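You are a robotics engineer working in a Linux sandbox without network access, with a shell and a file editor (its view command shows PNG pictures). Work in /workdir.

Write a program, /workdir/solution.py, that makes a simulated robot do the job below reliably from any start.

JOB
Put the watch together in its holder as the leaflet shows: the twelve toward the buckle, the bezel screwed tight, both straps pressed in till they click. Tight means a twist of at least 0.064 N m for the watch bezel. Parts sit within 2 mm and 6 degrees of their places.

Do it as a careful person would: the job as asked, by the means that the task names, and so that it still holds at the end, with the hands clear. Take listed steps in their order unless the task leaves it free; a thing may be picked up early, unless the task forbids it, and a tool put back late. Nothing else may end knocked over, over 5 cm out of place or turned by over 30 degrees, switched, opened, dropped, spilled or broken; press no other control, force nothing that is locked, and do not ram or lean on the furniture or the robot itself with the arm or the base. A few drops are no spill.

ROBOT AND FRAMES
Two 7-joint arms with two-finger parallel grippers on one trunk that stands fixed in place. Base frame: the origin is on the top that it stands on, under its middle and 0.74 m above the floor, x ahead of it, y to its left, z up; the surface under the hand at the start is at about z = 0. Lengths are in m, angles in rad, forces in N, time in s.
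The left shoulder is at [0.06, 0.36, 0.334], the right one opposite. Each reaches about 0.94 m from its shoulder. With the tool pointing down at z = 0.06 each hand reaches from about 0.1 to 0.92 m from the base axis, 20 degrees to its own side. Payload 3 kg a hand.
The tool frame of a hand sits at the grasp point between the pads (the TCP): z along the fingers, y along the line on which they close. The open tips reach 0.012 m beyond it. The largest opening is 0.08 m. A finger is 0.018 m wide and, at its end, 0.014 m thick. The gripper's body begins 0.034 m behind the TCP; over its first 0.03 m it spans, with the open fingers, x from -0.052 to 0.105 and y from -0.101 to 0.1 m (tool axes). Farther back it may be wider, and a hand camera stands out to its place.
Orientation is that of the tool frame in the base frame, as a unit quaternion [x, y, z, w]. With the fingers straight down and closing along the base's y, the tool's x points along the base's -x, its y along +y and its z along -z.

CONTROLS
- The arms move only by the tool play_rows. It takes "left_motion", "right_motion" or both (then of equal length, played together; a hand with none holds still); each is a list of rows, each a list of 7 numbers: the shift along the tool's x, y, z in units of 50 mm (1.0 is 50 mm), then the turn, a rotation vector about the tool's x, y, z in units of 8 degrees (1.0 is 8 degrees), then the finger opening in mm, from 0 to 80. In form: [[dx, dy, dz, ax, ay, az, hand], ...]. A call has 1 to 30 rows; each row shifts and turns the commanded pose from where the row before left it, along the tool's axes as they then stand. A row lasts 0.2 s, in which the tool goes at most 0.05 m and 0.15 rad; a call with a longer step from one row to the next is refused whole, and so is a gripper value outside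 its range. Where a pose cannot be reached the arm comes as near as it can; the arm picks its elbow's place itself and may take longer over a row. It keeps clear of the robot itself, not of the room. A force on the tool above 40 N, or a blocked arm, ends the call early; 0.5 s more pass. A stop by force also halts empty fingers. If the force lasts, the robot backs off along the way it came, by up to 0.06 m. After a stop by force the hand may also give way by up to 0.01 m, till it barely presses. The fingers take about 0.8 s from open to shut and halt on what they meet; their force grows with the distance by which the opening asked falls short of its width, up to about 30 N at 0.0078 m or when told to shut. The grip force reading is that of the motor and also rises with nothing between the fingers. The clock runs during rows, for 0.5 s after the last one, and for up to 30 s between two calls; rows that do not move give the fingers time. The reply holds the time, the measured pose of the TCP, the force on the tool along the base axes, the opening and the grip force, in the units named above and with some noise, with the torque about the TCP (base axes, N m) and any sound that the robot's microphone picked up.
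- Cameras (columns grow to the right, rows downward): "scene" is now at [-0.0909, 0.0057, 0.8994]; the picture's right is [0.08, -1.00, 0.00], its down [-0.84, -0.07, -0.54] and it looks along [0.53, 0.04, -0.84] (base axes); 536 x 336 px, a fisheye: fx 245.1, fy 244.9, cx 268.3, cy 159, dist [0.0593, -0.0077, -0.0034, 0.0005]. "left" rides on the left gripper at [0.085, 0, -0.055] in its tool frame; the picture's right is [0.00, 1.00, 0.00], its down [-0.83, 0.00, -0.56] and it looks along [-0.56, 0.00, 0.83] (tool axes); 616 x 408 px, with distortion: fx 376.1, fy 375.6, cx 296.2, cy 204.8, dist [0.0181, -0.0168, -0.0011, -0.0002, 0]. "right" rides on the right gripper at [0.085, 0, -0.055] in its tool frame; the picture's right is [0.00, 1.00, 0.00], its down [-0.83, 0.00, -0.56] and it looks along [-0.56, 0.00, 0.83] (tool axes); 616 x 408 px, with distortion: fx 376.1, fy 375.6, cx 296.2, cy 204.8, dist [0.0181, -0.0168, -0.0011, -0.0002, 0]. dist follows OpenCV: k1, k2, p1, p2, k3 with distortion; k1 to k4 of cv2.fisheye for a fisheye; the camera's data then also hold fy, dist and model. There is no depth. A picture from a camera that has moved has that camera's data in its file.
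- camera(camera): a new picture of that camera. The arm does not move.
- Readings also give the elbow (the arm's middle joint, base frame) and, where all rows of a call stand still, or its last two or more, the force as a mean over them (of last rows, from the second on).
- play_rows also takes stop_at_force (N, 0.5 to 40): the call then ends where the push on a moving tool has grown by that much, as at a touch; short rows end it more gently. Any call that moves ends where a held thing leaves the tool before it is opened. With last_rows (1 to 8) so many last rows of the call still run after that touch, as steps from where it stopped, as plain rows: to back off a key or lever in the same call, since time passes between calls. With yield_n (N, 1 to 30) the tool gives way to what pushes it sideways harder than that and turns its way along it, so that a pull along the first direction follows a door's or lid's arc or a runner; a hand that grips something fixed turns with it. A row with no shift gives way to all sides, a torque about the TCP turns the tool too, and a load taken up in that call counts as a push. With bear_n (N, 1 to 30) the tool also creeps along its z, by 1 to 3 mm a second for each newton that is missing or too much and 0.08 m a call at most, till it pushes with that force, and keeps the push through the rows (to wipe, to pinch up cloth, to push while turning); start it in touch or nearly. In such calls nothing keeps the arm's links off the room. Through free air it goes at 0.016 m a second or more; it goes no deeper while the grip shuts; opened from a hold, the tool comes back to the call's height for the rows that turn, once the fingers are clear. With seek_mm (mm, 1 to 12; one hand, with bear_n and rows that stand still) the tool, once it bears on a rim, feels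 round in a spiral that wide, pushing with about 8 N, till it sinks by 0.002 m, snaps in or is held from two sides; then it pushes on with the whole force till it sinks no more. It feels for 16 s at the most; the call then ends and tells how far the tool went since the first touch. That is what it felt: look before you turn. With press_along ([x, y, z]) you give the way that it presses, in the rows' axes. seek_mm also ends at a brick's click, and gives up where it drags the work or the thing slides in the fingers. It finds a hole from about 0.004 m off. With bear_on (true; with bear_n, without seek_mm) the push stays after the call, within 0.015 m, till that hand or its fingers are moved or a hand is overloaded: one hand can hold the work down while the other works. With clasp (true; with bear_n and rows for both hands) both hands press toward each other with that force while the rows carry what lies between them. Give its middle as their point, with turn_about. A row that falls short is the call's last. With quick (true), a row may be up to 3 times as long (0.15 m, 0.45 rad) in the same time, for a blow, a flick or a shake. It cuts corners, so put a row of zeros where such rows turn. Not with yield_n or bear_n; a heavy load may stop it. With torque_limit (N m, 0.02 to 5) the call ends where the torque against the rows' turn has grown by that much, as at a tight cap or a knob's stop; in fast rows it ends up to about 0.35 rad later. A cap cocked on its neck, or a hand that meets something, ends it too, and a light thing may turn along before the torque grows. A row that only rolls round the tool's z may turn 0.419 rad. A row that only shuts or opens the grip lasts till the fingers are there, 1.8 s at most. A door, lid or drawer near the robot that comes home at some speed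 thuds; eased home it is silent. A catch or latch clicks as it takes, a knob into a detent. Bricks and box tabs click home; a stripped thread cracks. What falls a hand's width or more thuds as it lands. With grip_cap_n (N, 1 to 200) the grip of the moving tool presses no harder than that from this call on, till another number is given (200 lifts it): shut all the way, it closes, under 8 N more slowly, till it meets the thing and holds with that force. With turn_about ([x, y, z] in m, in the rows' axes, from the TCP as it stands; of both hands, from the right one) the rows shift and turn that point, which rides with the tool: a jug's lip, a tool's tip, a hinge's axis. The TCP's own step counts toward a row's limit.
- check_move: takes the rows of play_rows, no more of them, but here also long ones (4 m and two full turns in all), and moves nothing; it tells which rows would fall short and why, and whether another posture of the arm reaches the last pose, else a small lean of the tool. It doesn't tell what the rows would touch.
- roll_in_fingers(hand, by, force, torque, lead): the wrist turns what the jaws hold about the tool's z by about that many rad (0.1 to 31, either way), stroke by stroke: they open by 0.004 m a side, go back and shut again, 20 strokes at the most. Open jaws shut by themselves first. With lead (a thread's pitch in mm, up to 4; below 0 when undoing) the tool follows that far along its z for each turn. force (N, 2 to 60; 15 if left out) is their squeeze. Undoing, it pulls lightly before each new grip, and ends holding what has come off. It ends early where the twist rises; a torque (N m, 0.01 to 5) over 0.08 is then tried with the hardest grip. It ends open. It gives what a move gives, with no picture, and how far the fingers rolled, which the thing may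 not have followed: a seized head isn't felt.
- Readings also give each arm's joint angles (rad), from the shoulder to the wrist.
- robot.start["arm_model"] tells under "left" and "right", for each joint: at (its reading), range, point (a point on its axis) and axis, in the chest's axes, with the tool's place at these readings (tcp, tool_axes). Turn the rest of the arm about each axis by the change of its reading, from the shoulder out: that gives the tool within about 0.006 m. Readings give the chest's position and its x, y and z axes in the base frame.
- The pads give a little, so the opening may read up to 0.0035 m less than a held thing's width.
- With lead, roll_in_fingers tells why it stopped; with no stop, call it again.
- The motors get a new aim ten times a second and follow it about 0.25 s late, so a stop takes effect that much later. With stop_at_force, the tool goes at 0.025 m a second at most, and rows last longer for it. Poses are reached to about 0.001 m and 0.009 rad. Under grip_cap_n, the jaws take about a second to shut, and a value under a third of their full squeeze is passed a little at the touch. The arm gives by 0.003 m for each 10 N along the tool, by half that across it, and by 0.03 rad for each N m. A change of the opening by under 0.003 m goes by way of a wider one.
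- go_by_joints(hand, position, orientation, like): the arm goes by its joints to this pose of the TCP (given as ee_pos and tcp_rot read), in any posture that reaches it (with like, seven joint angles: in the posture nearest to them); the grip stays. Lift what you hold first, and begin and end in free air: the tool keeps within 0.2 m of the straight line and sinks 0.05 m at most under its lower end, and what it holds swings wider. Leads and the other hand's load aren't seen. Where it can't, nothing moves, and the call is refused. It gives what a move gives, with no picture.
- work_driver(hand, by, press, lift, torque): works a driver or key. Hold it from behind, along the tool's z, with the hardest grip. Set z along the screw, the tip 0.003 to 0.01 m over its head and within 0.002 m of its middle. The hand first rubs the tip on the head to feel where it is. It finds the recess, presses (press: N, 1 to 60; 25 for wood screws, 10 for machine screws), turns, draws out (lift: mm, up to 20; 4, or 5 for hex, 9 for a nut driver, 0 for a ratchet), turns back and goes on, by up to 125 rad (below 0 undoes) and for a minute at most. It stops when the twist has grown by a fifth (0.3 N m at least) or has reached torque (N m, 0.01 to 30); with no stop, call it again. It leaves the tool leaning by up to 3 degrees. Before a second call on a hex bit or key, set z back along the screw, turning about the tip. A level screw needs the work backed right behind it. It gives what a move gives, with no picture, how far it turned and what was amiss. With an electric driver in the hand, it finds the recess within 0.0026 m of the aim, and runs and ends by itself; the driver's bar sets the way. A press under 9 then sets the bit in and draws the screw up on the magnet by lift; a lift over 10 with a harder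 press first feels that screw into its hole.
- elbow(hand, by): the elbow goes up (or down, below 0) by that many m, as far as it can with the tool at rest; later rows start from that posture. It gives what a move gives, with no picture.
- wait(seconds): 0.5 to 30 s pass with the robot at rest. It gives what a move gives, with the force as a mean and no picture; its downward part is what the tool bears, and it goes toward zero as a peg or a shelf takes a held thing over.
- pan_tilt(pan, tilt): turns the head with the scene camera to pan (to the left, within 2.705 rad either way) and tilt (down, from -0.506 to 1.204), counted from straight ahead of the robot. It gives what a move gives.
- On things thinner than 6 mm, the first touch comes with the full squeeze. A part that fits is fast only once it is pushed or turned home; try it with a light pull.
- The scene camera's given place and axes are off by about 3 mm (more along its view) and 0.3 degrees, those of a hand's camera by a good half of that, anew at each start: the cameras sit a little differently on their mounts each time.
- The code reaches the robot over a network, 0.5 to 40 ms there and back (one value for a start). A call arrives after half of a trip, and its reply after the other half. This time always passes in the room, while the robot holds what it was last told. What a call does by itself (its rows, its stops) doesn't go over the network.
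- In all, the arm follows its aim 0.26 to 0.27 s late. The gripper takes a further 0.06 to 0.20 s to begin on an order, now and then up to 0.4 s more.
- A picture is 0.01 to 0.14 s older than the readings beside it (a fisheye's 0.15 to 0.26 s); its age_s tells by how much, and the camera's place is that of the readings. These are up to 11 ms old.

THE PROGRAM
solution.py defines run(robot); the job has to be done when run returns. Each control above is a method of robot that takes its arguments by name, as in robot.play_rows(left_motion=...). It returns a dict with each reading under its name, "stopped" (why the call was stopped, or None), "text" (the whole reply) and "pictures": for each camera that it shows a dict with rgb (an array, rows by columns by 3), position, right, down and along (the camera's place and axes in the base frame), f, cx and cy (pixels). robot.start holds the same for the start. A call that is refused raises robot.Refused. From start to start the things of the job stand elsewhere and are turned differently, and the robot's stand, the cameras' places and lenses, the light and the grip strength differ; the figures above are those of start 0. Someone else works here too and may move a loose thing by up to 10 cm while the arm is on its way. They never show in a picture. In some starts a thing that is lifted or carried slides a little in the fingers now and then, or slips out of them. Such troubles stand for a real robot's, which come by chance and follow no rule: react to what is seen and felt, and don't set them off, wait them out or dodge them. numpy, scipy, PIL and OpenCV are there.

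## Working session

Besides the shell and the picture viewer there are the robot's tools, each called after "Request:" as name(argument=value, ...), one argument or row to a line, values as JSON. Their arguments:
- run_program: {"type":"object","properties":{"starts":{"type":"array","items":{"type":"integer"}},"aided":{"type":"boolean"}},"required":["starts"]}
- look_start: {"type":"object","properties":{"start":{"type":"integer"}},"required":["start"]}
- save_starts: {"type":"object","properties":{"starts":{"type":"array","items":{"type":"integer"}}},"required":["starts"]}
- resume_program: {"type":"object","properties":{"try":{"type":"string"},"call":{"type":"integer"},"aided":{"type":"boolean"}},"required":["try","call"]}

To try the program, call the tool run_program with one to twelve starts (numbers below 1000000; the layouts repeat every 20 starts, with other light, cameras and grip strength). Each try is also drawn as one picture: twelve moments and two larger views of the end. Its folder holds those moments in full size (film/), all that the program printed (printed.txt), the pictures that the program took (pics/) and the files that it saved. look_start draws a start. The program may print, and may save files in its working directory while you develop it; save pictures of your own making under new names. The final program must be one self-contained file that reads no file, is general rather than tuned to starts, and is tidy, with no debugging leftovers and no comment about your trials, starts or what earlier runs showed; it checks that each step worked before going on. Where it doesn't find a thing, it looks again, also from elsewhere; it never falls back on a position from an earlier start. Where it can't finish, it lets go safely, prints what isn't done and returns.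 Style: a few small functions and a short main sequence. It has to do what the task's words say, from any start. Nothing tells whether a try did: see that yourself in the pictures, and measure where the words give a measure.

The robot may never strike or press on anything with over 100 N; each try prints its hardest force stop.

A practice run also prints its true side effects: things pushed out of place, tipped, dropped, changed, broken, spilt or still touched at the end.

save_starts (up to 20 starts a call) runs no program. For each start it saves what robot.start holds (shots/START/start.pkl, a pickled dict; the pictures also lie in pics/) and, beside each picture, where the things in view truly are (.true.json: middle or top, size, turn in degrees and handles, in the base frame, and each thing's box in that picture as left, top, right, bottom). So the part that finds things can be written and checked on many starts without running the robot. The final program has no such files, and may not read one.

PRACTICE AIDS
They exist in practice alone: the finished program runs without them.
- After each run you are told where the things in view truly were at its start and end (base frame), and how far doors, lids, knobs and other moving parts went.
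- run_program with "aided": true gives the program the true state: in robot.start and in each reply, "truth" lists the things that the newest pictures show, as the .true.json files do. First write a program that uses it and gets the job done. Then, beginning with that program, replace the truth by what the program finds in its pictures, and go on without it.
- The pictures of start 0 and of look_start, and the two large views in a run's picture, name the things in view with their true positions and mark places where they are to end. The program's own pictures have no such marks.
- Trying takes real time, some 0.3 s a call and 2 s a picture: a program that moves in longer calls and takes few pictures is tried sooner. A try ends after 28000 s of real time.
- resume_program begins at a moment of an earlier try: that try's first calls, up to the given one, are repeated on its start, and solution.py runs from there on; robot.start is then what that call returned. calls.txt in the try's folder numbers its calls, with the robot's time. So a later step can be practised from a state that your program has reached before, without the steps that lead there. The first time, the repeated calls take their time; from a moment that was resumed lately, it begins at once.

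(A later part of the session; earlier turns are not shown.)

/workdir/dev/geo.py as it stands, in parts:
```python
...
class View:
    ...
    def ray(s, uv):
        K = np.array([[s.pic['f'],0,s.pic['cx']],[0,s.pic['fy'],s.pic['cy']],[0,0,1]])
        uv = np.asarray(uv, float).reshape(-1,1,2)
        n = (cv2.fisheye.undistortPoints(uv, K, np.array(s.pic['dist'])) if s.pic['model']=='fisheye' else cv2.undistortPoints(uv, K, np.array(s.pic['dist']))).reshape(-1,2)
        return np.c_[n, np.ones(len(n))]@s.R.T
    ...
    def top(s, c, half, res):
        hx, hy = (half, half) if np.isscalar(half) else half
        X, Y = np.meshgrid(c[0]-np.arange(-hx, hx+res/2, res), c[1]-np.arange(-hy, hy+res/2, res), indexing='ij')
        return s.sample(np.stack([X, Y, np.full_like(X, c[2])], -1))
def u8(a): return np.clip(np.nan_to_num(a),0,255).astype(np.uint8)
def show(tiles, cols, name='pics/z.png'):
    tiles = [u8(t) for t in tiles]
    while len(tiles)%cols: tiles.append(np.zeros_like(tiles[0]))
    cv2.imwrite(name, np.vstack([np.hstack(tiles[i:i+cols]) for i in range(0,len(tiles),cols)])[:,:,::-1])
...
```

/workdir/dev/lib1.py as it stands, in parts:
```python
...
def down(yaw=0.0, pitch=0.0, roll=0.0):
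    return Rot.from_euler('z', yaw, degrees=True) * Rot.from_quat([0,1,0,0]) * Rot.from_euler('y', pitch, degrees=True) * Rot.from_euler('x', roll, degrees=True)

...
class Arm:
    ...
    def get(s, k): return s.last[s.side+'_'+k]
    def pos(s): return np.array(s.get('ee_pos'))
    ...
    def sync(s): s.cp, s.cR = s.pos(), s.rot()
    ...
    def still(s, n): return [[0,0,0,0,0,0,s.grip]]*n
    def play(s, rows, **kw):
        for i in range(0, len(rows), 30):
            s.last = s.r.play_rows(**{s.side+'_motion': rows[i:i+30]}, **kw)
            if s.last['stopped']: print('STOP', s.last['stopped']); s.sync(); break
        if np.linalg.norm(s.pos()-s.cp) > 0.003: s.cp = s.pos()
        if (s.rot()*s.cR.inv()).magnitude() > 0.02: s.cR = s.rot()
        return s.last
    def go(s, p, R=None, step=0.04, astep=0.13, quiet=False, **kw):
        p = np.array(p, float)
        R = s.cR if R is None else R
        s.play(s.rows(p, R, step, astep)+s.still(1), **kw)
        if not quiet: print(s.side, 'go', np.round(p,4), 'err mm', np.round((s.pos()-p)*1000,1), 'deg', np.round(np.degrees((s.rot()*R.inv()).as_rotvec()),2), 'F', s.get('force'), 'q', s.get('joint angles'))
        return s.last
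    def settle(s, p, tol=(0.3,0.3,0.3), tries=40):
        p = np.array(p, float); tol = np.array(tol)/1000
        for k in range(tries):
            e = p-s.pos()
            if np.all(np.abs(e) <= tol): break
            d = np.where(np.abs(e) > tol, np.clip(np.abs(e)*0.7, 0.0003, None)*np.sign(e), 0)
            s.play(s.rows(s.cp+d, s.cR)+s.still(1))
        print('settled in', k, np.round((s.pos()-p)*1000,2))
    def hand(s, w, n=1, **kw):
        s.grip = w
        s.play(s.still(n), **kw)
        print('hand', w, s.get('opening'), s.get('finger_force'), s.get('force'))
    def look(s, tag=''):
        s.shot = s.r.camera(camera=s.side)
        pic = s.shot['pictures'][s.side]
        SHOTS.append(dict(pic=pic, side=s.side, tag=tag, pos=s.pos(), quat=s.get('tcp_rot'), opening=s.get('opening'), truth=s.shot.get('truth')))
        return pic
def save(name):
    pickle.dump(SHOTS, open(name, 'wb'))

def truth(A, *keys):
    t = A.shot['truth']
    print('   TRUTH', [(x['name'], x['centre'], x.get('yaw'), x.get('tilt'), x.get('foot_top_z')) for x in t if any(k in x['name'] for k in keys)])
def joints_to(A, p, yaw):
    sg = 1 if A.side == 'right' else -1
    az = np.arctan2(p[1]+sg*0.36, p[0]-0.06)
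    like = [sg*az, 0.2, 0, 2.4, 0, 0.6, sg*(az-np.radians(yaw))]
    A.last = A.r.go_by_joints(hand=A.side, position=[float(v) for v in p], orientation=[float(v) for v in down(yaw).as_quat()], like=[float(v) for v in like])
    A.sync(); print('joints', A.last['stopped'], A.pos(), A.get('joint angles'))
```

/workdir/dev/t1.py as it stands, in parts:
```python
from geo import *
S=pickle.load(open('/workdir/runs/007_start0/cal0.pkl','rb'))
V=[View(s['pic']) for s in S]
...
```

View /workdir/pics/z.png

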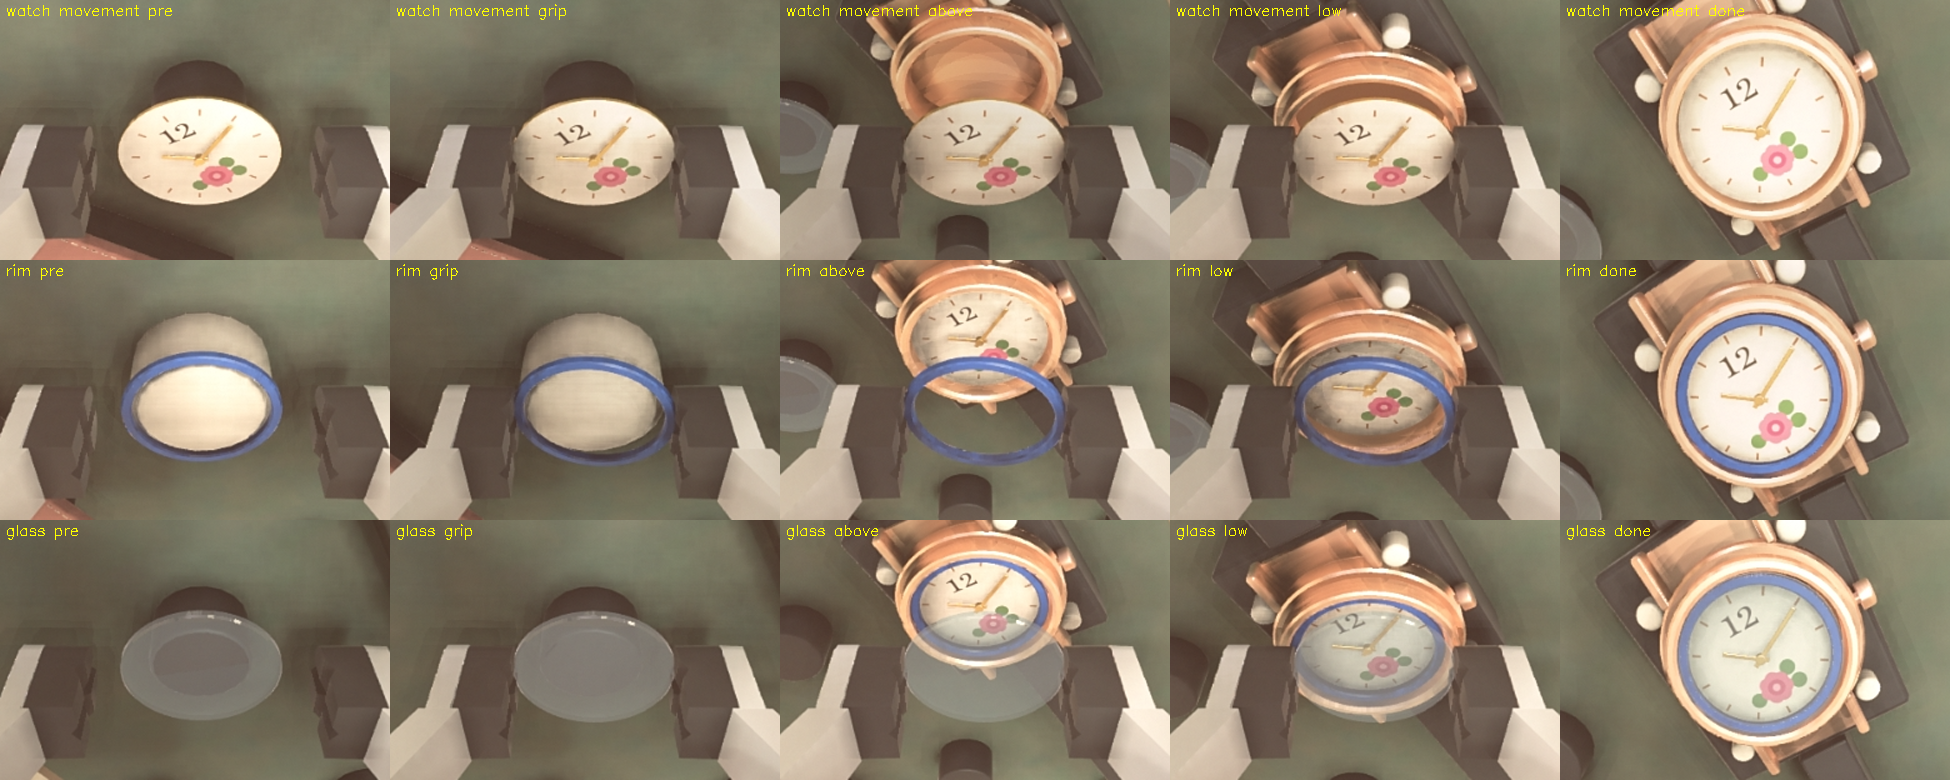

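View /workdir/runs/008_start8/film.png

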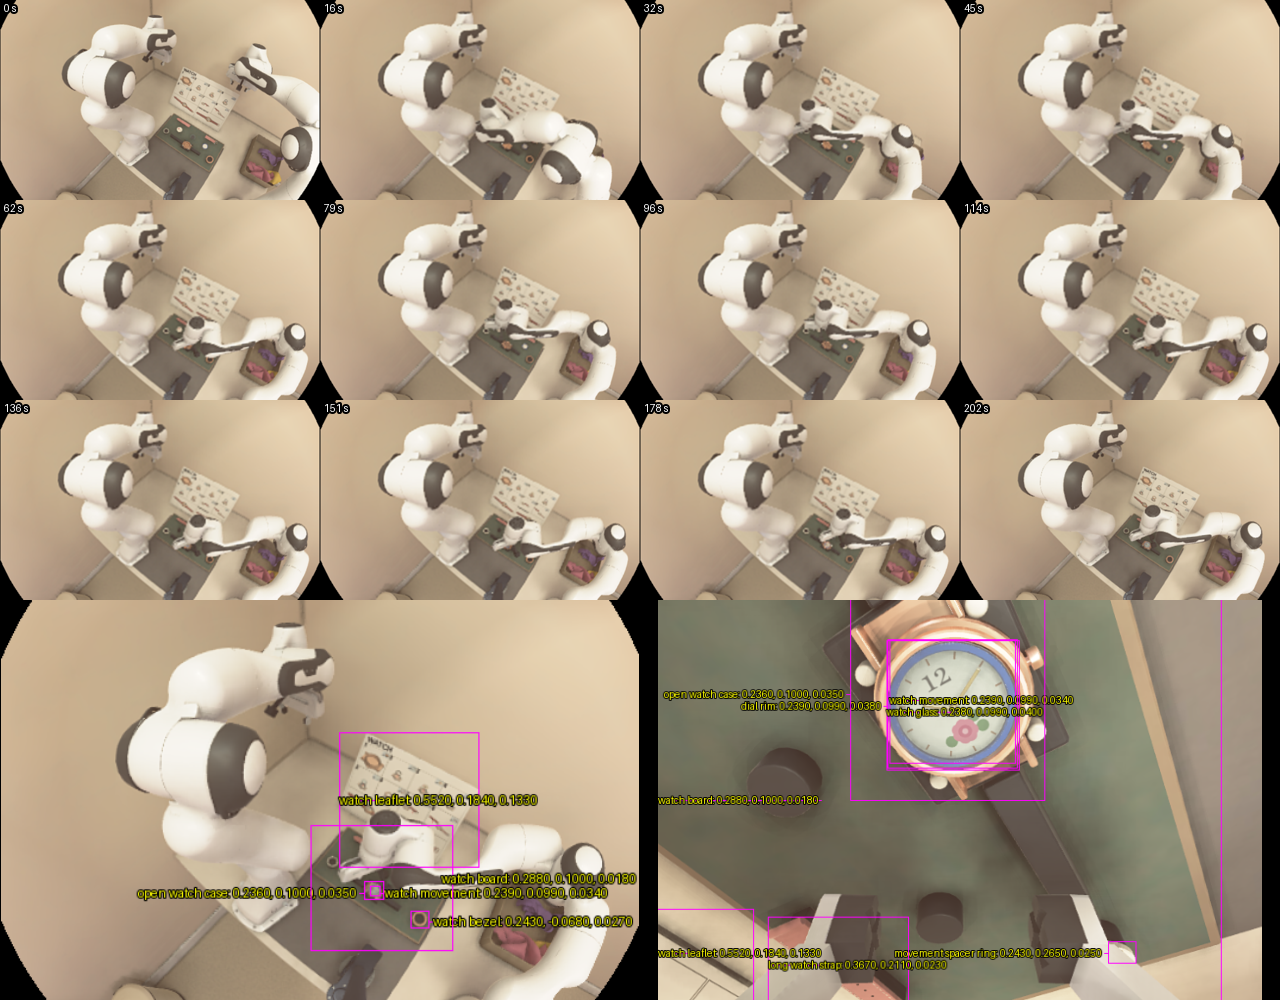

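```bash
cd /workdir; cat dev/lib1.py > solution.py; cat >> solution.py <<'EOF'

def run(robot):
    L = Arm(robot, 'left'); A = Arm(robot, 'right')
    L.go([L.pos()[0], L.pos()[1], 0.38], down(0)); L.go([0.42, 0.55, 0.38])
    A.go([A.pos()[0], A.pos()[1], 0.36], down(0)); A.go([0.33, A.pos()[1], 0.36])
    joints_to(A, [0.26,0.1,0.12], 90)
    def chk(p, yaw):
        cp, cR = A.cp, A.cR
        rows = A.rows(np.array([p[0],p[1],0.08]), down(yaw), 1, 3)+A.rows(np.array([p[0],p[1],0.033]), down(yaw), 1, 3)
        A.cp, A.cR = cp, cR
        return robot.check_move(right_motion=rows)['text']
    for p in ((0.2425,0.265),(0.1925,0.265),(0.1425,0.215),(0.2425,0.365),(0.2425,0.315),(0.1925,0.215)):
        for yaw in (0,30,60,90,120,150,180):
            print(p, yaw, chk(p, yaw))
    for p in ((0.1375,0.05),(0.1375,-0.02),(0.1875,0),(0.1875,-0.07),(0.1425,-0.118),(0.1925,-0.168), (0.2425,-0.168),(0.1925,-0.118)):
        for yaw in (0,45,90,135):
            print(p, yaw, chk(p, yaw))
EOF
```

```text
(no output)
```

Request:
run_program(
  starts=[8],
  aided=true,
)

```text
start 8: the program ran to its end; ended at 9 s after 79 calls; force stops 0; side effects: none; picture: runs/009_start8/film.png
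truly, at the start (base frame, m): watch movement middle [0.303, 0.2, 0.026], turned -115.0 degrees; watch bezel middle [0.243, -0.068, 0.027], turned -90.0 degrees; buckle strap middle [0.367, -0.013, 0.024], turned -90.0 degrees; long watch strap middle [0.367, 0.211, 0.023], turned -90.0 degrees; watch leaflet middle [0.552, 0.184, 0.133], turned -89.0 degrees
truly, at the end (base frame, m): movement spacer ring middle [0.243, 0.265, 0.025], turned -90.0 degrees; watch movement middle [0.303, 0.2, 0.026], turned -115.0 degrees; watch glass middle [0.313, 0.1, 0.024], turned -90.0 degrees; watch bezel middle [0.243, -0.068, 0.027], turned -90.0 degrees; buckle strap middle [0.367, -0.013, 0.024], turned -90.0 degrees; long watch strap middle [0.367, 0.211, 0.023], turned -90.0 degrees; open watch case middle [0.236, 0.1, 0.035], turned -90.0 degrees; watch board middle [0.288, 0.1, 0.018], turned -90.0 degrees; watch leaflet middle [0.552, 0.184, 0.133], turned -89.0 degrees
 0.215) 180 every row is in reach
(0.1375, 0.05) 0 every row is in reach
(0.1375, 0.05) 45 every row is in reach
(0.1375, 0.05) 90 every row is in reach
(0.1375, 0.05) 135 every row is in reach
(0.1375, -0.02) 0 every row is in reach
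(0.1375, -0.02) 45 every row is in reach
(0.1375, -0.02) 90 every row is in reach
(0.1375, -0.02) 135 every row is in reach
(0.1875, 0) 0 every row is in reach
(0.1875, 0) 45 every row is in reach
(0.1875, 0) 90 every row is in reach
(0.1875, 0) 135 every row is in reach
(0.1875, -0.07) 0 every row is in reach
(0.1875, -0.07) 45 every row is in reach
(0.1875, -0.07) 90 every row is in reach
(0.1875, -0.07) 135 every row is in reach
(0.1425, -0.118) 0 every row is in reach
(0.1425, -0.118) 45 every row is in reach
(0.1425, -0.118) 90 every row is in reach
(0.1425, -0.118) 135 every row is in reach
(0.1925, -0.168) 0 right hand would fall short: row 1 (row 1: joint 4 at its end (1 is at the shoulder); short by 0.019 m and 0.105 rad; another posture of the arm reaches the last pose)
(0.1925, -0.168) 45 right hand would fall short: row 1 (row 1: joint 4 at its end (1 is at the shoulder); short by 0.019 m and 0.052 rad; another posture of the arm reaches the last pose)
(0.1925, -0.168) 90 right hand would fall short: row 1 (row 1: joint 4 at its end (1 is at the shoulder); short by 0.019 m and 0.0 rad; another posture of the arm reaches the last pose)
(0.1925, -0.168) 135 right hand would fall short: row 1 (row 1: joint 4 at its end (1 is at the shoulder); short by 0.019 m and 0.052 rad; another posture of the arm reaches the last pose)
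(0.2425, -0.168) 0 every row is in reach
(0.2425, -0.168) 45 every row is in reach
(0.2425, -0.168) 90 every row is in reach
(0.2425, -0.168) 135 every row is in reach
(0.1925, -0.118) 0 right hand would fall short: row 2 (row 2: joint 4 at its end (1 is at the shoulder); short by 0.032 m and 0.0 rad; another posture of the arm reaches the last pose)
(0.1925, -0.118) 45 right hand would fall short: row 2 (row 2: joint 4 at its end (1 is at the shoulder); short by 0.032 m and 0.0 rad; another posture of the arm reaches the last pose)
(0.1925, -0.118) 90 right hand would fall short: row 2 (row 2: joint 4 at its end (1 is at the shoulder); short by 0.032 m and 0.0 rad; another posture of the arm reaches the last pose)
(0.1925, -0.118) 135 right hand would fall short: row 2 (row 2: joint 4 at its end (1 is at the shoulder); short by 0.032 m and 0.0 rad; another posture of the arm reaches the last pose)
```

```bash
cd /workdir; D=$(ls -d runs/* | tail -1); echo $D; cut -c1-300 $D/printed.txt | sed 's/right hand would fall short: //; s/(1 is at the shoulder)//'
```

```text
runs/009_start8
left go [0.4474 0.5013 0.38  ] err mm [ 0.5 -0.1  0.7] deg [0. 0. 0.] F [0.7, 0.3, 0.4] q [-0.326, -0.447, -0.021, 2.402, -0.01, 1.187, -0.342]
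left go [0.42 0.55 0.38] err mm [ 0.  -1.2 -0.1] deg [0. 0. 0.] F [0.0, 0.5, 0.5] q [-0.37, -0.469, -0.099, 2.419, -0.047, 1.19, -0.442]
right go [0.6049 0.0061 0.36  ] err mm [-0.1  0.1  0. ] deg [0. 0. 0.] F [-0.4, 0.5, 0.4] q [0.517, 0.321, 0.089, 1.567, -0.03, 1.253, 0.611]
right go [0.33   0.0062 0.36  ] err mm [-1.6 -1.1 -0.1] deg [ 0.   -0.11  0.  ] F [1.0, 0.1, 0.1] q [0.66, -0.318, 0.257, 2.328, 0.087, 1.122, 0.866]
joints None [0.2596 0.1005 0.1194] [1.166, 0.239, -0.003, 2.393, 0.0, 0.511, -0.41]
(0.2425, 0.265) 0 every row is in reach
(0.2425, 0.265) 30 every row is in reach
(0.2425, 0.265) 60 row 1, 2 (row 1: the arm would meet the other arm; short by 0.021 m and 0.07 rad; no clear posture reaches the last pose from here; it does with the tool turned by [-0.227, 0.14, 0.0] rad about the base axes)
(0.2425, 0.265) 90 every row is in reach
(0.2425, 0.265) 120 every row is in reach
(0.2425, 0.265) 150 every row is in reach
(0.2425, 0.265) 180 every row is in reach
(0.1925, 0.265) 0 row 1, 2 (row 1: the arm would meet the robot's body; short by 0.01 m and 0.087 rad; no clear posture reaches the last pose from here; it does with the tool turned by [0.192, 0.192, 0.0] rad about the base axes)
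(0.1925, 0.265) 30 row 1, 2 (row 1: the arm would meet the robot's body; short by 0.051 m and 0.297 rad; no clear posture reaches the last pose from here; it does with the tool turned by [0.14, 0.506, 0.0] rad about the base axes)
(0.1925, 0.265) 60 row 1, 2 (row 1: the arm would meet the robot's body; short by 0.046 m and 0.122 rad; no clear posture reaches the last pose from here)
(0.1925, 0.265) 90 row 1, 2 (row 1: the arm would meet the other arm; short by 0.029 m and 0.0 rad; no clear posture reaches the last pose from here; it does with the tool turned by [0.0, 0.524, 0.0] rad about the base axes)
(0.1925, 0.265) 120 every row is in reach
(0.1925, 0.265) 150 every row is in reach
(0.1925, 0.265) 180 every row is in reach
(0.1425, 0.215) 0 row 1, 2 (row 1: the arm would meet the robot's body; short by 0.041 m and 0.367 rad; no clear posture reaches the last pose from here; it does with the tool turned by [0.367, 0.367, 0.0] rad about the base axes)
(0.1425, 0.215) 30 row 1, 2 (row 1: the arm would meet the robot's body; short by 0.042 m and 0.262 rad; no clear posture reaches the last pose from here)
(0.1425, 0.215) 60 row 1, 2 (row 1: the arm would meet the robot's body; short by 0.023 m and 0.07 rad; no clear posture reaches the last pose from here; it does with the tool turned by [0.262, 0.454, 0.0] rad about the base axes)
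(0.1425, 0.215) 90 row 1, 2 (row 1: the arm would meet the other arm; short by 0.022 m and 0.0 rad; another posture of the arm reaches the last pose)
(0.1425, 0.215) 120 row 1, 2 (row 1: the arm would meet the other arm; short by 0.022 m and 0.07 rad; another posture of the arm reaches the last pose)
(0.1425, 0.215) 150 row 1, 2 (row 1: the arm would meet the other arm; short by 0.021 m and 0.14 rad; another posture of the arm reaches the last pose)
(0.1425, 0.215) 180 row 1, 2 (row 1: the arm would meet the other arm; short by 0.021 m and 0.192 rad; no clear posture reaches the last pose from here; it does with the tool turned by [0.524, 0.0, 0.0] rad about the base axes)
(0.2425, 0.365) 0 row 1, 2 (row 1: the arm would meet the robot's body; short by 0.057 m and 0.332 rad; no clear posture reaches the last pose from here; it does with the tool turned by [0.367, 0.367, 0.0] rad about the base axes)
(0.2425, 0.365) 30 row 1, 2 (row 1: the arm would meet the other arm; short by 0.019 m and 0.07 rad; no clear posture reaches the last pose from here; it does with the tool turned by [0.07, 0.244, 0.0] rad about the base axes)
(0.2425, 0.365) 60 row 1, 2 (row 1: the arm would meet the robot's body; short by 0.092 m and 0.175 rad; no clear posture reaches the last pose from here; it does with the tool turned by [0.14, 0.227, 0.0] rad about the base axes)
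(0.2425, 0.365) 90 row 1, 2 (row 1: the arm would meet the robot's body; short by 0.08 m and 0.0 rad; no clear posture reaches the last pose from here; it does with the tool turned by [0.367, 0.367, 0.0] rad about the base axes)
(0.2425, 0.365) 120 row 1, 2 (row 1: the arm would meet the robot's body; short by 0.043 m and 0.087 rad; no clear posture reaches the last pose from here; it does with the tool turned by [0.07, 0.244, 0.0] rad about the base axes)
(0.2425, 0.365) 150 row 1 (row 1: the arm would meet the other arm; short by 0.019 m and 0.07 rad; another posture of the arm reaches the last pose)
(0.2425, 0.365) 180 row 1 (row 1: the arm would meet the other arm; short by 0.017 m and 0.087 rad; another posture of the arm reaches the last pose)
(0.2425, 0.315) 0 row 1, 2 (row 1: the arm would meet the robot's body; short by 0.026 m and 0.175 rad; no clear posture reaches the last pose from here; it does with the tool turned by [0.0, 0.524, 0.0] rad about the base axes)
(0.2425, 0.315) 30 every row is in reach
(0.2425, 0.315) 60 row 1, 2 (row 1: the arm would meet the robot's body; short by 0.046 m and 0.105 rad; no clear posture reaches the last pose from here; it does with the tool turned by [-0.07, 0.244, 0.0] rad about the base axes)
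(0.2425, 0.315) 90 row 1, 2 (row 1: the arm would meet the robot's body; short by 0.033 m and 0.0 rad; no clear posture reaches the last pose from here; it does with the tool turned by [0.0, 0.524, 0.0] rad about the base axes)
(0.2425, 0.315) 120 every row is in reach
(0.2425, 0.315) 150 every row is in reach
(0.2425, 0.315) 180 every row is in reach
(0.1925, 0.215) 0 every row is in reach
(0.1925, 0.215) 30 row 1, 2 (row 1: the arm would meet the robot's body; short by 0.01 m and 0.087 rad; no clear posture reaches the last pose from here; it does with the tool turned by [0.07, 0.244, 0.0] rad about the base axes)
(0.1925, 0.215) 60 row 1, 2 (row 1: the arm would meet the robot's body; short by 0.006 m and 0.017 rad; no clear posture reaches the last pose from here; it does with the tool turned by [0.14, 0.227, 0.0] rad about the base axes)
(0.1925, 0.215) 90 every row is in reach
(0.1925, 0.215) 120 every row is in reach
(0.1925, 0.215) 150 every row is in reach
(0.1925, 0.215) 180 every row is in reach
(0.1375, 0.05) 0 every row is in reach
(0.1375, 0.05) 45 every row is in reach
(0.1375, 0.05) 90 every row is in reach
(0.1375, 0.05) 135 every row is in reach
(0.1375, -0.02) 0 every row is in reach
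(0.1375, -0.02) 45 every row is in reach
(0.1375, -0.02) 90 every row is in reach
(0.1375, -0.02) 135 every row is in reach
(0.1875, 0) 0 every row is in reach
(0.1875, 0) 45 every row is in reach
(0.1875, 0) 90 every row is in reach
(0.1875, 0) 135 every row is in reach
(0.1875, -0.07) 0 every row is in reach
(0.1875, -0.07) 45 every row is in reach
(0.1875, -0.07) 90 every row is in reach
(0.1875, -0.07) 135 every row is in reach
(0.1425, -0.118) 0 every row is in reach
(0.1425, -0.118) 45 every row is in reach
(0.1425, -0.118) 90 every row is in reach
(0.1425, -0.118) 135 every row is in reach
(0.1925, -0.168) 0 row 1 (row 1: joint 4 at its end ; short by 0.019 m and 0.105 rad; another posture of the arm reaches the last pose)
(0.1925, -0.168) 45 row 1 (row 1: joint 4 at its end ; short by 0.019 m and 0.052 rad; another posture of the arm reaches the last pose)
(0.1925, -0.168) 90 row 1 (row 1: joint 4 at its end ; short by 0.019 m and 0.0 rad; another posture of the arm reaches the last pose)
(0.1925, -0.168) 135 row 1 (row 1: joint 4 at its end ; short by 0.019 m and 0.052 rad; another posture of the arm reaches the last pose)
(0.2425, -0.168) 0 every row is in reach
(0.2425, -0.168) 45 every row is in reach
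(0.2425, -0.168) 90 every row is in reach
(0.2425, -0.168) 135 every row is in reach
(0.1925, -0.118) 0 row 2 (row 2: joint 4 at its end ; short by 0.032 m and 0.0 rad; another posture of the arm reaches the last pose)
(0.1925, -0.118) 45 row 2 (row 2: joint 4 at its end ; short by 0.032 m and 0.0 rad; another posture of the arm reaches the last pose)
(0.1925, -0.118) 90 row 2 (row 2: joint 4 at its end ; short by 0.032 m and 0.0 rad; another posture of the arm reaches the last pose)
(0.1925, -0.118) 135 row 2 (row 2: joint 4 at its end ; short by 0.032 m and 0.0 rad; another posture of the arm reaches the last pose)
```

```bash
cd /workdir/dev; python3 - <<'EOF'
from geo import *
T=[]
for i in (0,4,14):
    s=pickle.load(open(f'/workdir/shots/{i}/start.pkl','rb'))
    v=View(s['pictures']['scene'])
    im=u8(v.top([0.3,0.05,0.0],(0.6,0.9),0.002)).copy()
    for x in np.arange(-0.2,0.91,0.1):
        r=int((0.9-x)/0.002); cv2.line(im,(0,r),(12,r),(255,255,0)); cv2.putText(im,f'{x:.1f}',(14,r+4),0,0.4,(255,255,0))
    for y in np.arange(-0.8,0.91,0.1):
        c=int((0.95-y)/0.002); cv2.line(im,(c,0),(c,12),(255,255,0)); cv2.putText(im,f'{y:.1f}',(c-10,24),0,0.4,(255,255,0))
    T.append(im)
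S=pickle.load(open('/workdir/runs/007_start0/cal0.pkl','rb'))
show(T,2,'/workdir/pics/z.png')
# leaflet corners from two views of run 4
import json
def load(n):
    p=json.load(open(f'/workdir/runs/004_start0/pics/{n}.json')); p['rgb']=cv2.imread(f'/workdir/runs/004_start0/pics/{n}.png')[:,:,::-1]; return View(p)
def tri(obs):
    A=np.zeros((3,3)); b=np.zeros(3)
    for v,uv in obs:
        d=v.ray([uv])[0]; d/=np.linalg.norm(d); M=np.eye(3)-np.outer(d,d); A+=M; b+=M@v.p
    return np.linalg.solve(A,b)
a,b,c=load('005_left'),load('007_left'),load('009_left')
f=lambda x,y:(615-x,407-y)
print('bottom left', tri([(a,f(219,336)),(b,f(700-616,338))]))
print('bottom right', tri([(b,f(1160-616,280)),(c,f(1663-1232,283))]))
print('grid 5/1 left', tri([(a,f(203,113)),(b,f(677-616,115))]))
print('grid 7', tri([(a,f(446,100)),(b,f(935-616,102)),(c,f(1418-1232,104))]))
EOF
```

```text
bottom left [0.4211 0.1455 0.0058]
bottom right [ 0.4821 -0.2684  0.0085]
grid 5/1 left [0.5108 0.1509 0.1667]
grid 7 [ 0.5413 -0.0496  0.1644]
```

View /workdir/pics/z.png

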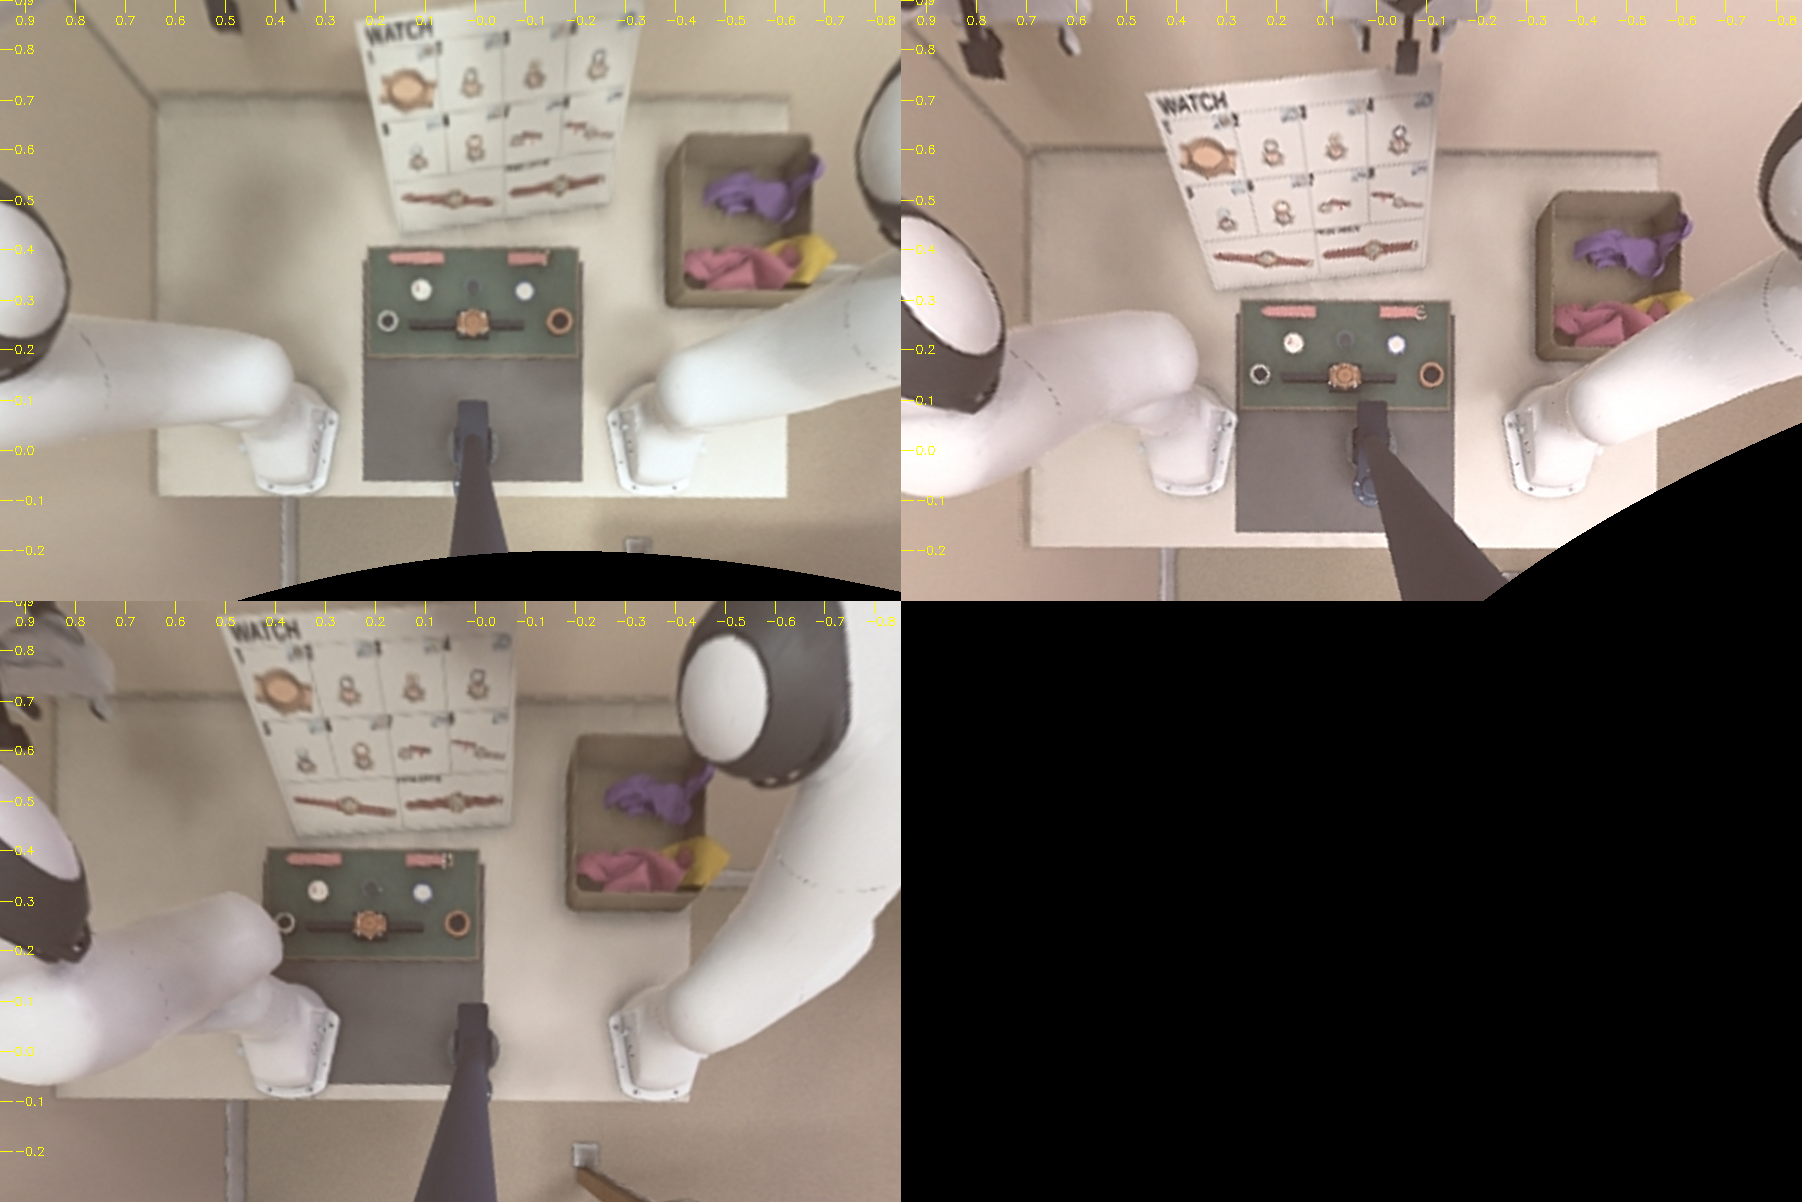

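```bash
cd /workdir; python3 - <<'EOF'
import json, numpy as np
for i in range(20):
    d={t['name']:t for t in json.load(open(f'shots/{i}/pics/000_scene.true.json'))['things']}
    L=d['watch leaflet']; a=np.radians(L['yaw']+90); n=np.array([np.cos(a),np.sin(a)]); t=np.array([-n[1],n[0]])
    foot=np.array(L['centre'][:2])-0.0965*n
    out=[]
    for k,off in (('buckle strap',0.02),('long watch strap',-0.025)):
        p=np.array(d[k]['centre'][:2])+[0,off]
        cs=[p+[0.1,s*0.018] for s in (-1,1)]
        out.append((round(min((foot-c)@n for c in cs)*1000+0.071*0.545*1000), round(abs((p+[0.1,0]-foot)@t)*1000)))
    print(i, d['watch movement']['centre'], L['yaw'], out)
EOF
```

```text
0 [0.303, 0.1, 0.026] -81.0 [(28, 33), (0, 144)]
1 [0.303, 0.1, 0.026] -89.0 [(2, 1), (-1, 178)]
2 [0.303, 0.1, 0.026] -91.0 [(11, 137), (15, 42)]
3 [0.253, 0.2, 0.026] -87.0 [(-3, 0), (-12, 179)]
4 [0.203, 0.15, 0.026] -83.0 [(27, 144), (5, 33)]
5 [0.203, 0.15, 0.026] -99.0 [(9, 95), (37, 82)]
6 [0.253, 0.15, 0.026] -89.0 [(51, 103), (48, 76)]
7 [0.303, 0.1, 0.026] -87.0 [(36, 160), (26, 18)]
8 [0.303, 0.2, 0.026] -89.0 [(30, 175), (27, 3)]
9 [0.303, 0.15, 0.026] -90.0 [(58, 98), (58, 81)]
10 [0.303, 0.25, 0.026] -83.0 [(33, 12), (11, 166)]
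11 [0.303, 0.2, 0.026] -94.0 [(29, 206), (41, 27)]
12 [0.303, 0.1, 0.026] -97.0 [(12, 51), (34, 126)]
13 [0.303, 0.1, 0.026] -88.0 [(1, 104), (-5, 75)]
14 [0.303, 0.3, 0.026] -86.0 [(6, 34), (-6, 145)]
15 [0.303, 0.25, 0.026] -84.0 [(44, 134), (25, 44)]
16 [0.303, 0.1, 0.026] -83.0 [(15, 16), (-7, 194)]
17 [0.303, 0.15, 0.026] -89.0 [(19, 17), (16, 162)]
18 [0.253, 0.15, 0.026] -97.0 [(3, 118), (25, 60)]
19 [0.253, 0.1, 0.026] -98.0 [(16, 57), (41, 120)]
```

```bash
cd /workdir; cat >> dev/lib1.py <<'EOF'
def tail(A): print('   TEXT', A.last['text'].split('head pan, tilt')[1].split('\n',1)[1:], [k for k in A.last if not k.startswith(('left_','right_'))])
EOF
cat dev/lib1.py > solution.py; cat >> solution.py <<'EOF'

def run(robot):
    L = Arm(robot, 'left'); A = Arm(robot, 'right')
    mv = [t for t in robot.start['truth'] if 'movement' in t['name'] and 'spacer' not in t['name']][0]['centre']
    B = np.array([mv[0]-0.0155, mv[1]-0.1, 0])
    C = B+[-0.0495,0,0]
    L.go([L.pos()[0], L.pos()[1], 0.38], down(0)); L.go([0.45, 0.5, 0.38])
    A.go([A.pos()[0], A.pos()[1], 0.36], down(0)); A.go([0.33, A.pos()[1], 0.36])
    joints_to(A, C+[0,0,0.15], 90)
    TIP = 0.012
    for name, dx, dy, ztip, yaw0, zrel in (('spacer',-0.045,0.165,0.025,130,0.0417), ('watch movement',0.015,0.1,0.025,65,0.0417), ('rim',0.015,-0.1,0.0232,90,0.0417), ('glass',0.025,0,0.0228,90,0.0417), ('bezel',-0.045,-0.168,0.026,90,0.0445)):
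        print('=====', name)
        P = B+[dx,dy,0]
        A.grip = 50 if name != 'bezel' else 62
        A.go(P+[0,0,0.065], down(yaw0), quiet=True); A.go(P+[0,0,ztip+TIP+0.001], step=0.01, quiet=True); A.settle(P+[0,0,ztip+TIP], (0.5,0.5,0.25))
        A.hand(0, 1, grip_cap_n=5 if name != 'bezel' else 15); A.play(A.still(3)); print(A.get('opening'), A.get('finger_force'))
        off = A.pos()-P; off[2] = 0
        offx = down(yaw0).inv().apply(off)[0]
        A.go(P+[0,0,0.07], step=0.01, quiet=True)
        A.go(C+[0,0,0.07], down(90), step=0.02, quiet=True); A.look(name+' above'); truth(A, name, 'case')
        T = C+down(90).apply([offx,0,0])+[0,0,zrel+TIP]
        A.go(T+[0,0,0.005], step=0.005, quiet=True); A.settle(T+[0,0,0.005], (0.5,0.5,1))
        A.go(T, step=0.002, quiet=True); A.settle(T, (0.25,0.25,0.4))
        if name == 'bezel': break
        A.hand(44, 1); tail(A)
        A.go(T+[0,0,0.02], step=0.01, quiet=True); A.go(C+down(90).apply([-0.05,0,-0.08]), step=0.02, quiet=True); A.look(name+' done'); truth(A, name, 'case')
    A.look('bezel low'); truth(A, 'bezel', 'case')
    print('CALLMARK', A.last['t'])
    A.play(A.still(8), bear_n=4); tail(A); print(A.pos(), A.get('mean force'))
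    A.look('bezel on'); truth(A, 'bezel', 'case')
    for k in range(4):
        A.last = robot.roll_in_fingers(hand='right', by=3.0, lead=1.0, torque=0.1); A.sync(); tail(A); print(A.pos(), A.get('force'), A.get('ft_torque'), A.get('opening'), A.get('joint angles'), A.last['stopped'])
        A.look('bezel rolled'); truth(A, 'bezel', 'case')
    A.grip = 62
    A.go(A.pos()+[0,0,0.03], step=0.01)
    A.go(C+down(90).apply([-0.05,0,-0.08]), down(90)); A.look('bezel done'); truth(A, 'bezel', 'case', 'movement', 'glass')
    for y in (-0.113, 0.111):
        A.go(B+[0.0795,y+0.05,0.09], down(90)); A.look('strap')
        A.go(B+[0.0795+0.03,y,0.09], down(0)); A.look('strap')
    save('asm.pkl')
EOF
```

```text
(no output)
```

Request:
run_program(
  starts=[8],
  aided=true,
)

```text
start 8: the program ran to its end; ended at 313 s after 218 calls; force stops 0; side effects: none; picture: runs/010_start8/film.png
truly, at the start (base frame, m): watch movement middle [0.303, 0.2, 0.026], turned -115.0 degrees; watch bezel middle [0.243, -0.068, 0.027], turned -90.0 degrees; buckle strap middle [0.367, -0.013, 0.024], turned -90.0 degrees; long watch strap middle [0.367, 0.211, 0.023], turned -90.0 degrees; watch leaflet middle [0.552, 0.184, 0.133], turned -89.0 degrees
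truly, at the end (base frame, m): watch movement middle [0.238, 0.099, 0.034], turned -90.0 degrees; watch bezel middle [0.238, 0.099, 0.04], turned -57.0 degrees; buckle strap middle [0.367, -0.013, 0.024], turned -90.0 degrees; long watch strap middle [0.367, 0.211, 0.023], turned -90.0 degrees; watch leaflet middle [0.552, 0.184, 0.133], turned -89.0 degrees; watch board middle [0.288, 0.1, 0.018], turned -90.0 degrees
)]
   TEXT ['fingers rolled: 3.002\nstrokes: 3'] ['stopped', 'text', 't', 'chest position', 'chest axes', 'head pan, tilt', 'fingers rolled', 'strokes', 'truth', 'pictures']
[0.2379 0.0993 0.0513] [-0.2, -0.7, -0.9] [0.0, -0.01, 0.01] 0.0705 [1.395, 0.408, -0.164, 2.396, 0.223, 0.353, 1.279] None
   TRUTH [('watch bezel', [0.238, 0.099, 0.041], -74.0, 0, [0.037, 0.045]), ('open watch case', [0.236, 0.099, 0.035], -90.0, 0, [0.029, 0.041])]
   TEXT ['fingers rolled: 3.002\nstrokes: 3'] ['stopped', 'text', 't', 'chest position', 'chest axes', 'head pan, tilt', 'fingers rolled', 'strokes', 'truth', 'pictures']
[0.2377 0.0992 0.0508] [-0.2, 0.1, -0.8] [0.0, -0.02, 0.02] 0.0709 [1.3, 0.403, -0.084, 2.402, 0.145, 0.34, 1.203] None
   TRUTH [('watch bezel', [0.238, 0.099, 0.041], 114.0, 0, [0.037, 0.044]), ('open watch case', [0.236, 0.099, 0.035], -91.0, 0, [0.029, 0.041])]
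   TEXT ['fingers rolled: 3.002\nstrokes: 2'] ['stopped', 'text', 't', 'chest position', 'chest axes', 'head pan, tilt', 'fingers rolled', 'strokes', 'truth', 'pictures']
[0.2387 0.0992 0.0506] [-0.5, -0.5, -0.2] [0.03, 0.02, -0.01] 0.0696 [1.459, 0.414, -0.22, 2.395, 0.311, 0.353, 1.993] None
   TRUTH [('watch bezel', [0.238, 0.099, 0.04], -57.0, 0, [0.036, 0.044]), ('open watch case', [0.236, 0.099, 0.035], -91.0, 0, [0.029, 0.041])]
right go [0.2387 0.0992 0.0806] err mm [-0.8 -0.8 -1.5] deg [ 0.16  0.04 -0.06] F [-0.3, 0.8, -0.2] q [1.581, 0.346, -0.342, 2.412, 0.335, 0.417, 1.979]
right go [0.238 0.15  0.08 ] err mm [-0.2 -0.7  0.6] deg [-0.16  0.    0.4 ] F [0.3, -0.3, 0.8] q [1.096, 0.415, 0.129, 2.25, -0.115, 0.487, -0.26]
   TRUTH [('watch movement', [0.238, 0.099, 0.034], -90.0, 0, [0.032, 0.037]), ('watch glass', [0.238, 0.1, 0.04], -91.0, 0, [0.039, 0.042]), ('watch bezel', [0.238, 0.099, 0.04], -57.0, 0, [0.036, 0.044]), ('open watch case', [0.236, 0.099, 0.035], -91.0, 0, [0.029, 0.041])]
right go [0.367 0.037 0.09 ] err mm [ 0.1 -1.4  0.5] deg [-0.16  0.    0.32] F [-0.7, 0.0, 0.6] q [0.806, 0.311, 0.096, 2.391, -0.072, 0.445, -0.613]
right go [ 0.397 -0.013  0.09 ] err mm [ 0.9 -0.6  1. ] deg [ 0.   -0.11  0.34] F [-0.3, -0.3, 1.1] q [1.025, 0.281, -0.208, 2.449, 0.138, 0.419, 0.695]
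right go [0.367 0.261 0.09 ] err mm [-1.5  0.9  1.8] deg [ 0.08 -0.24  0.08] F [-0.6, -0.2, -0.5] q [1.0, 0.745, 0.134, 1.614, -0.134, 0.787, -0.38]
right go [0.397 0.211 0.09 ] err mm [-0.5 -0.8  0.4] deg [ 0.46 -0.11  0.34] F [-0.2, 0.4, 0.3] q [1.192, 0.668, -0.169, 1.766, 0.162, 0.714, 0.932]
```

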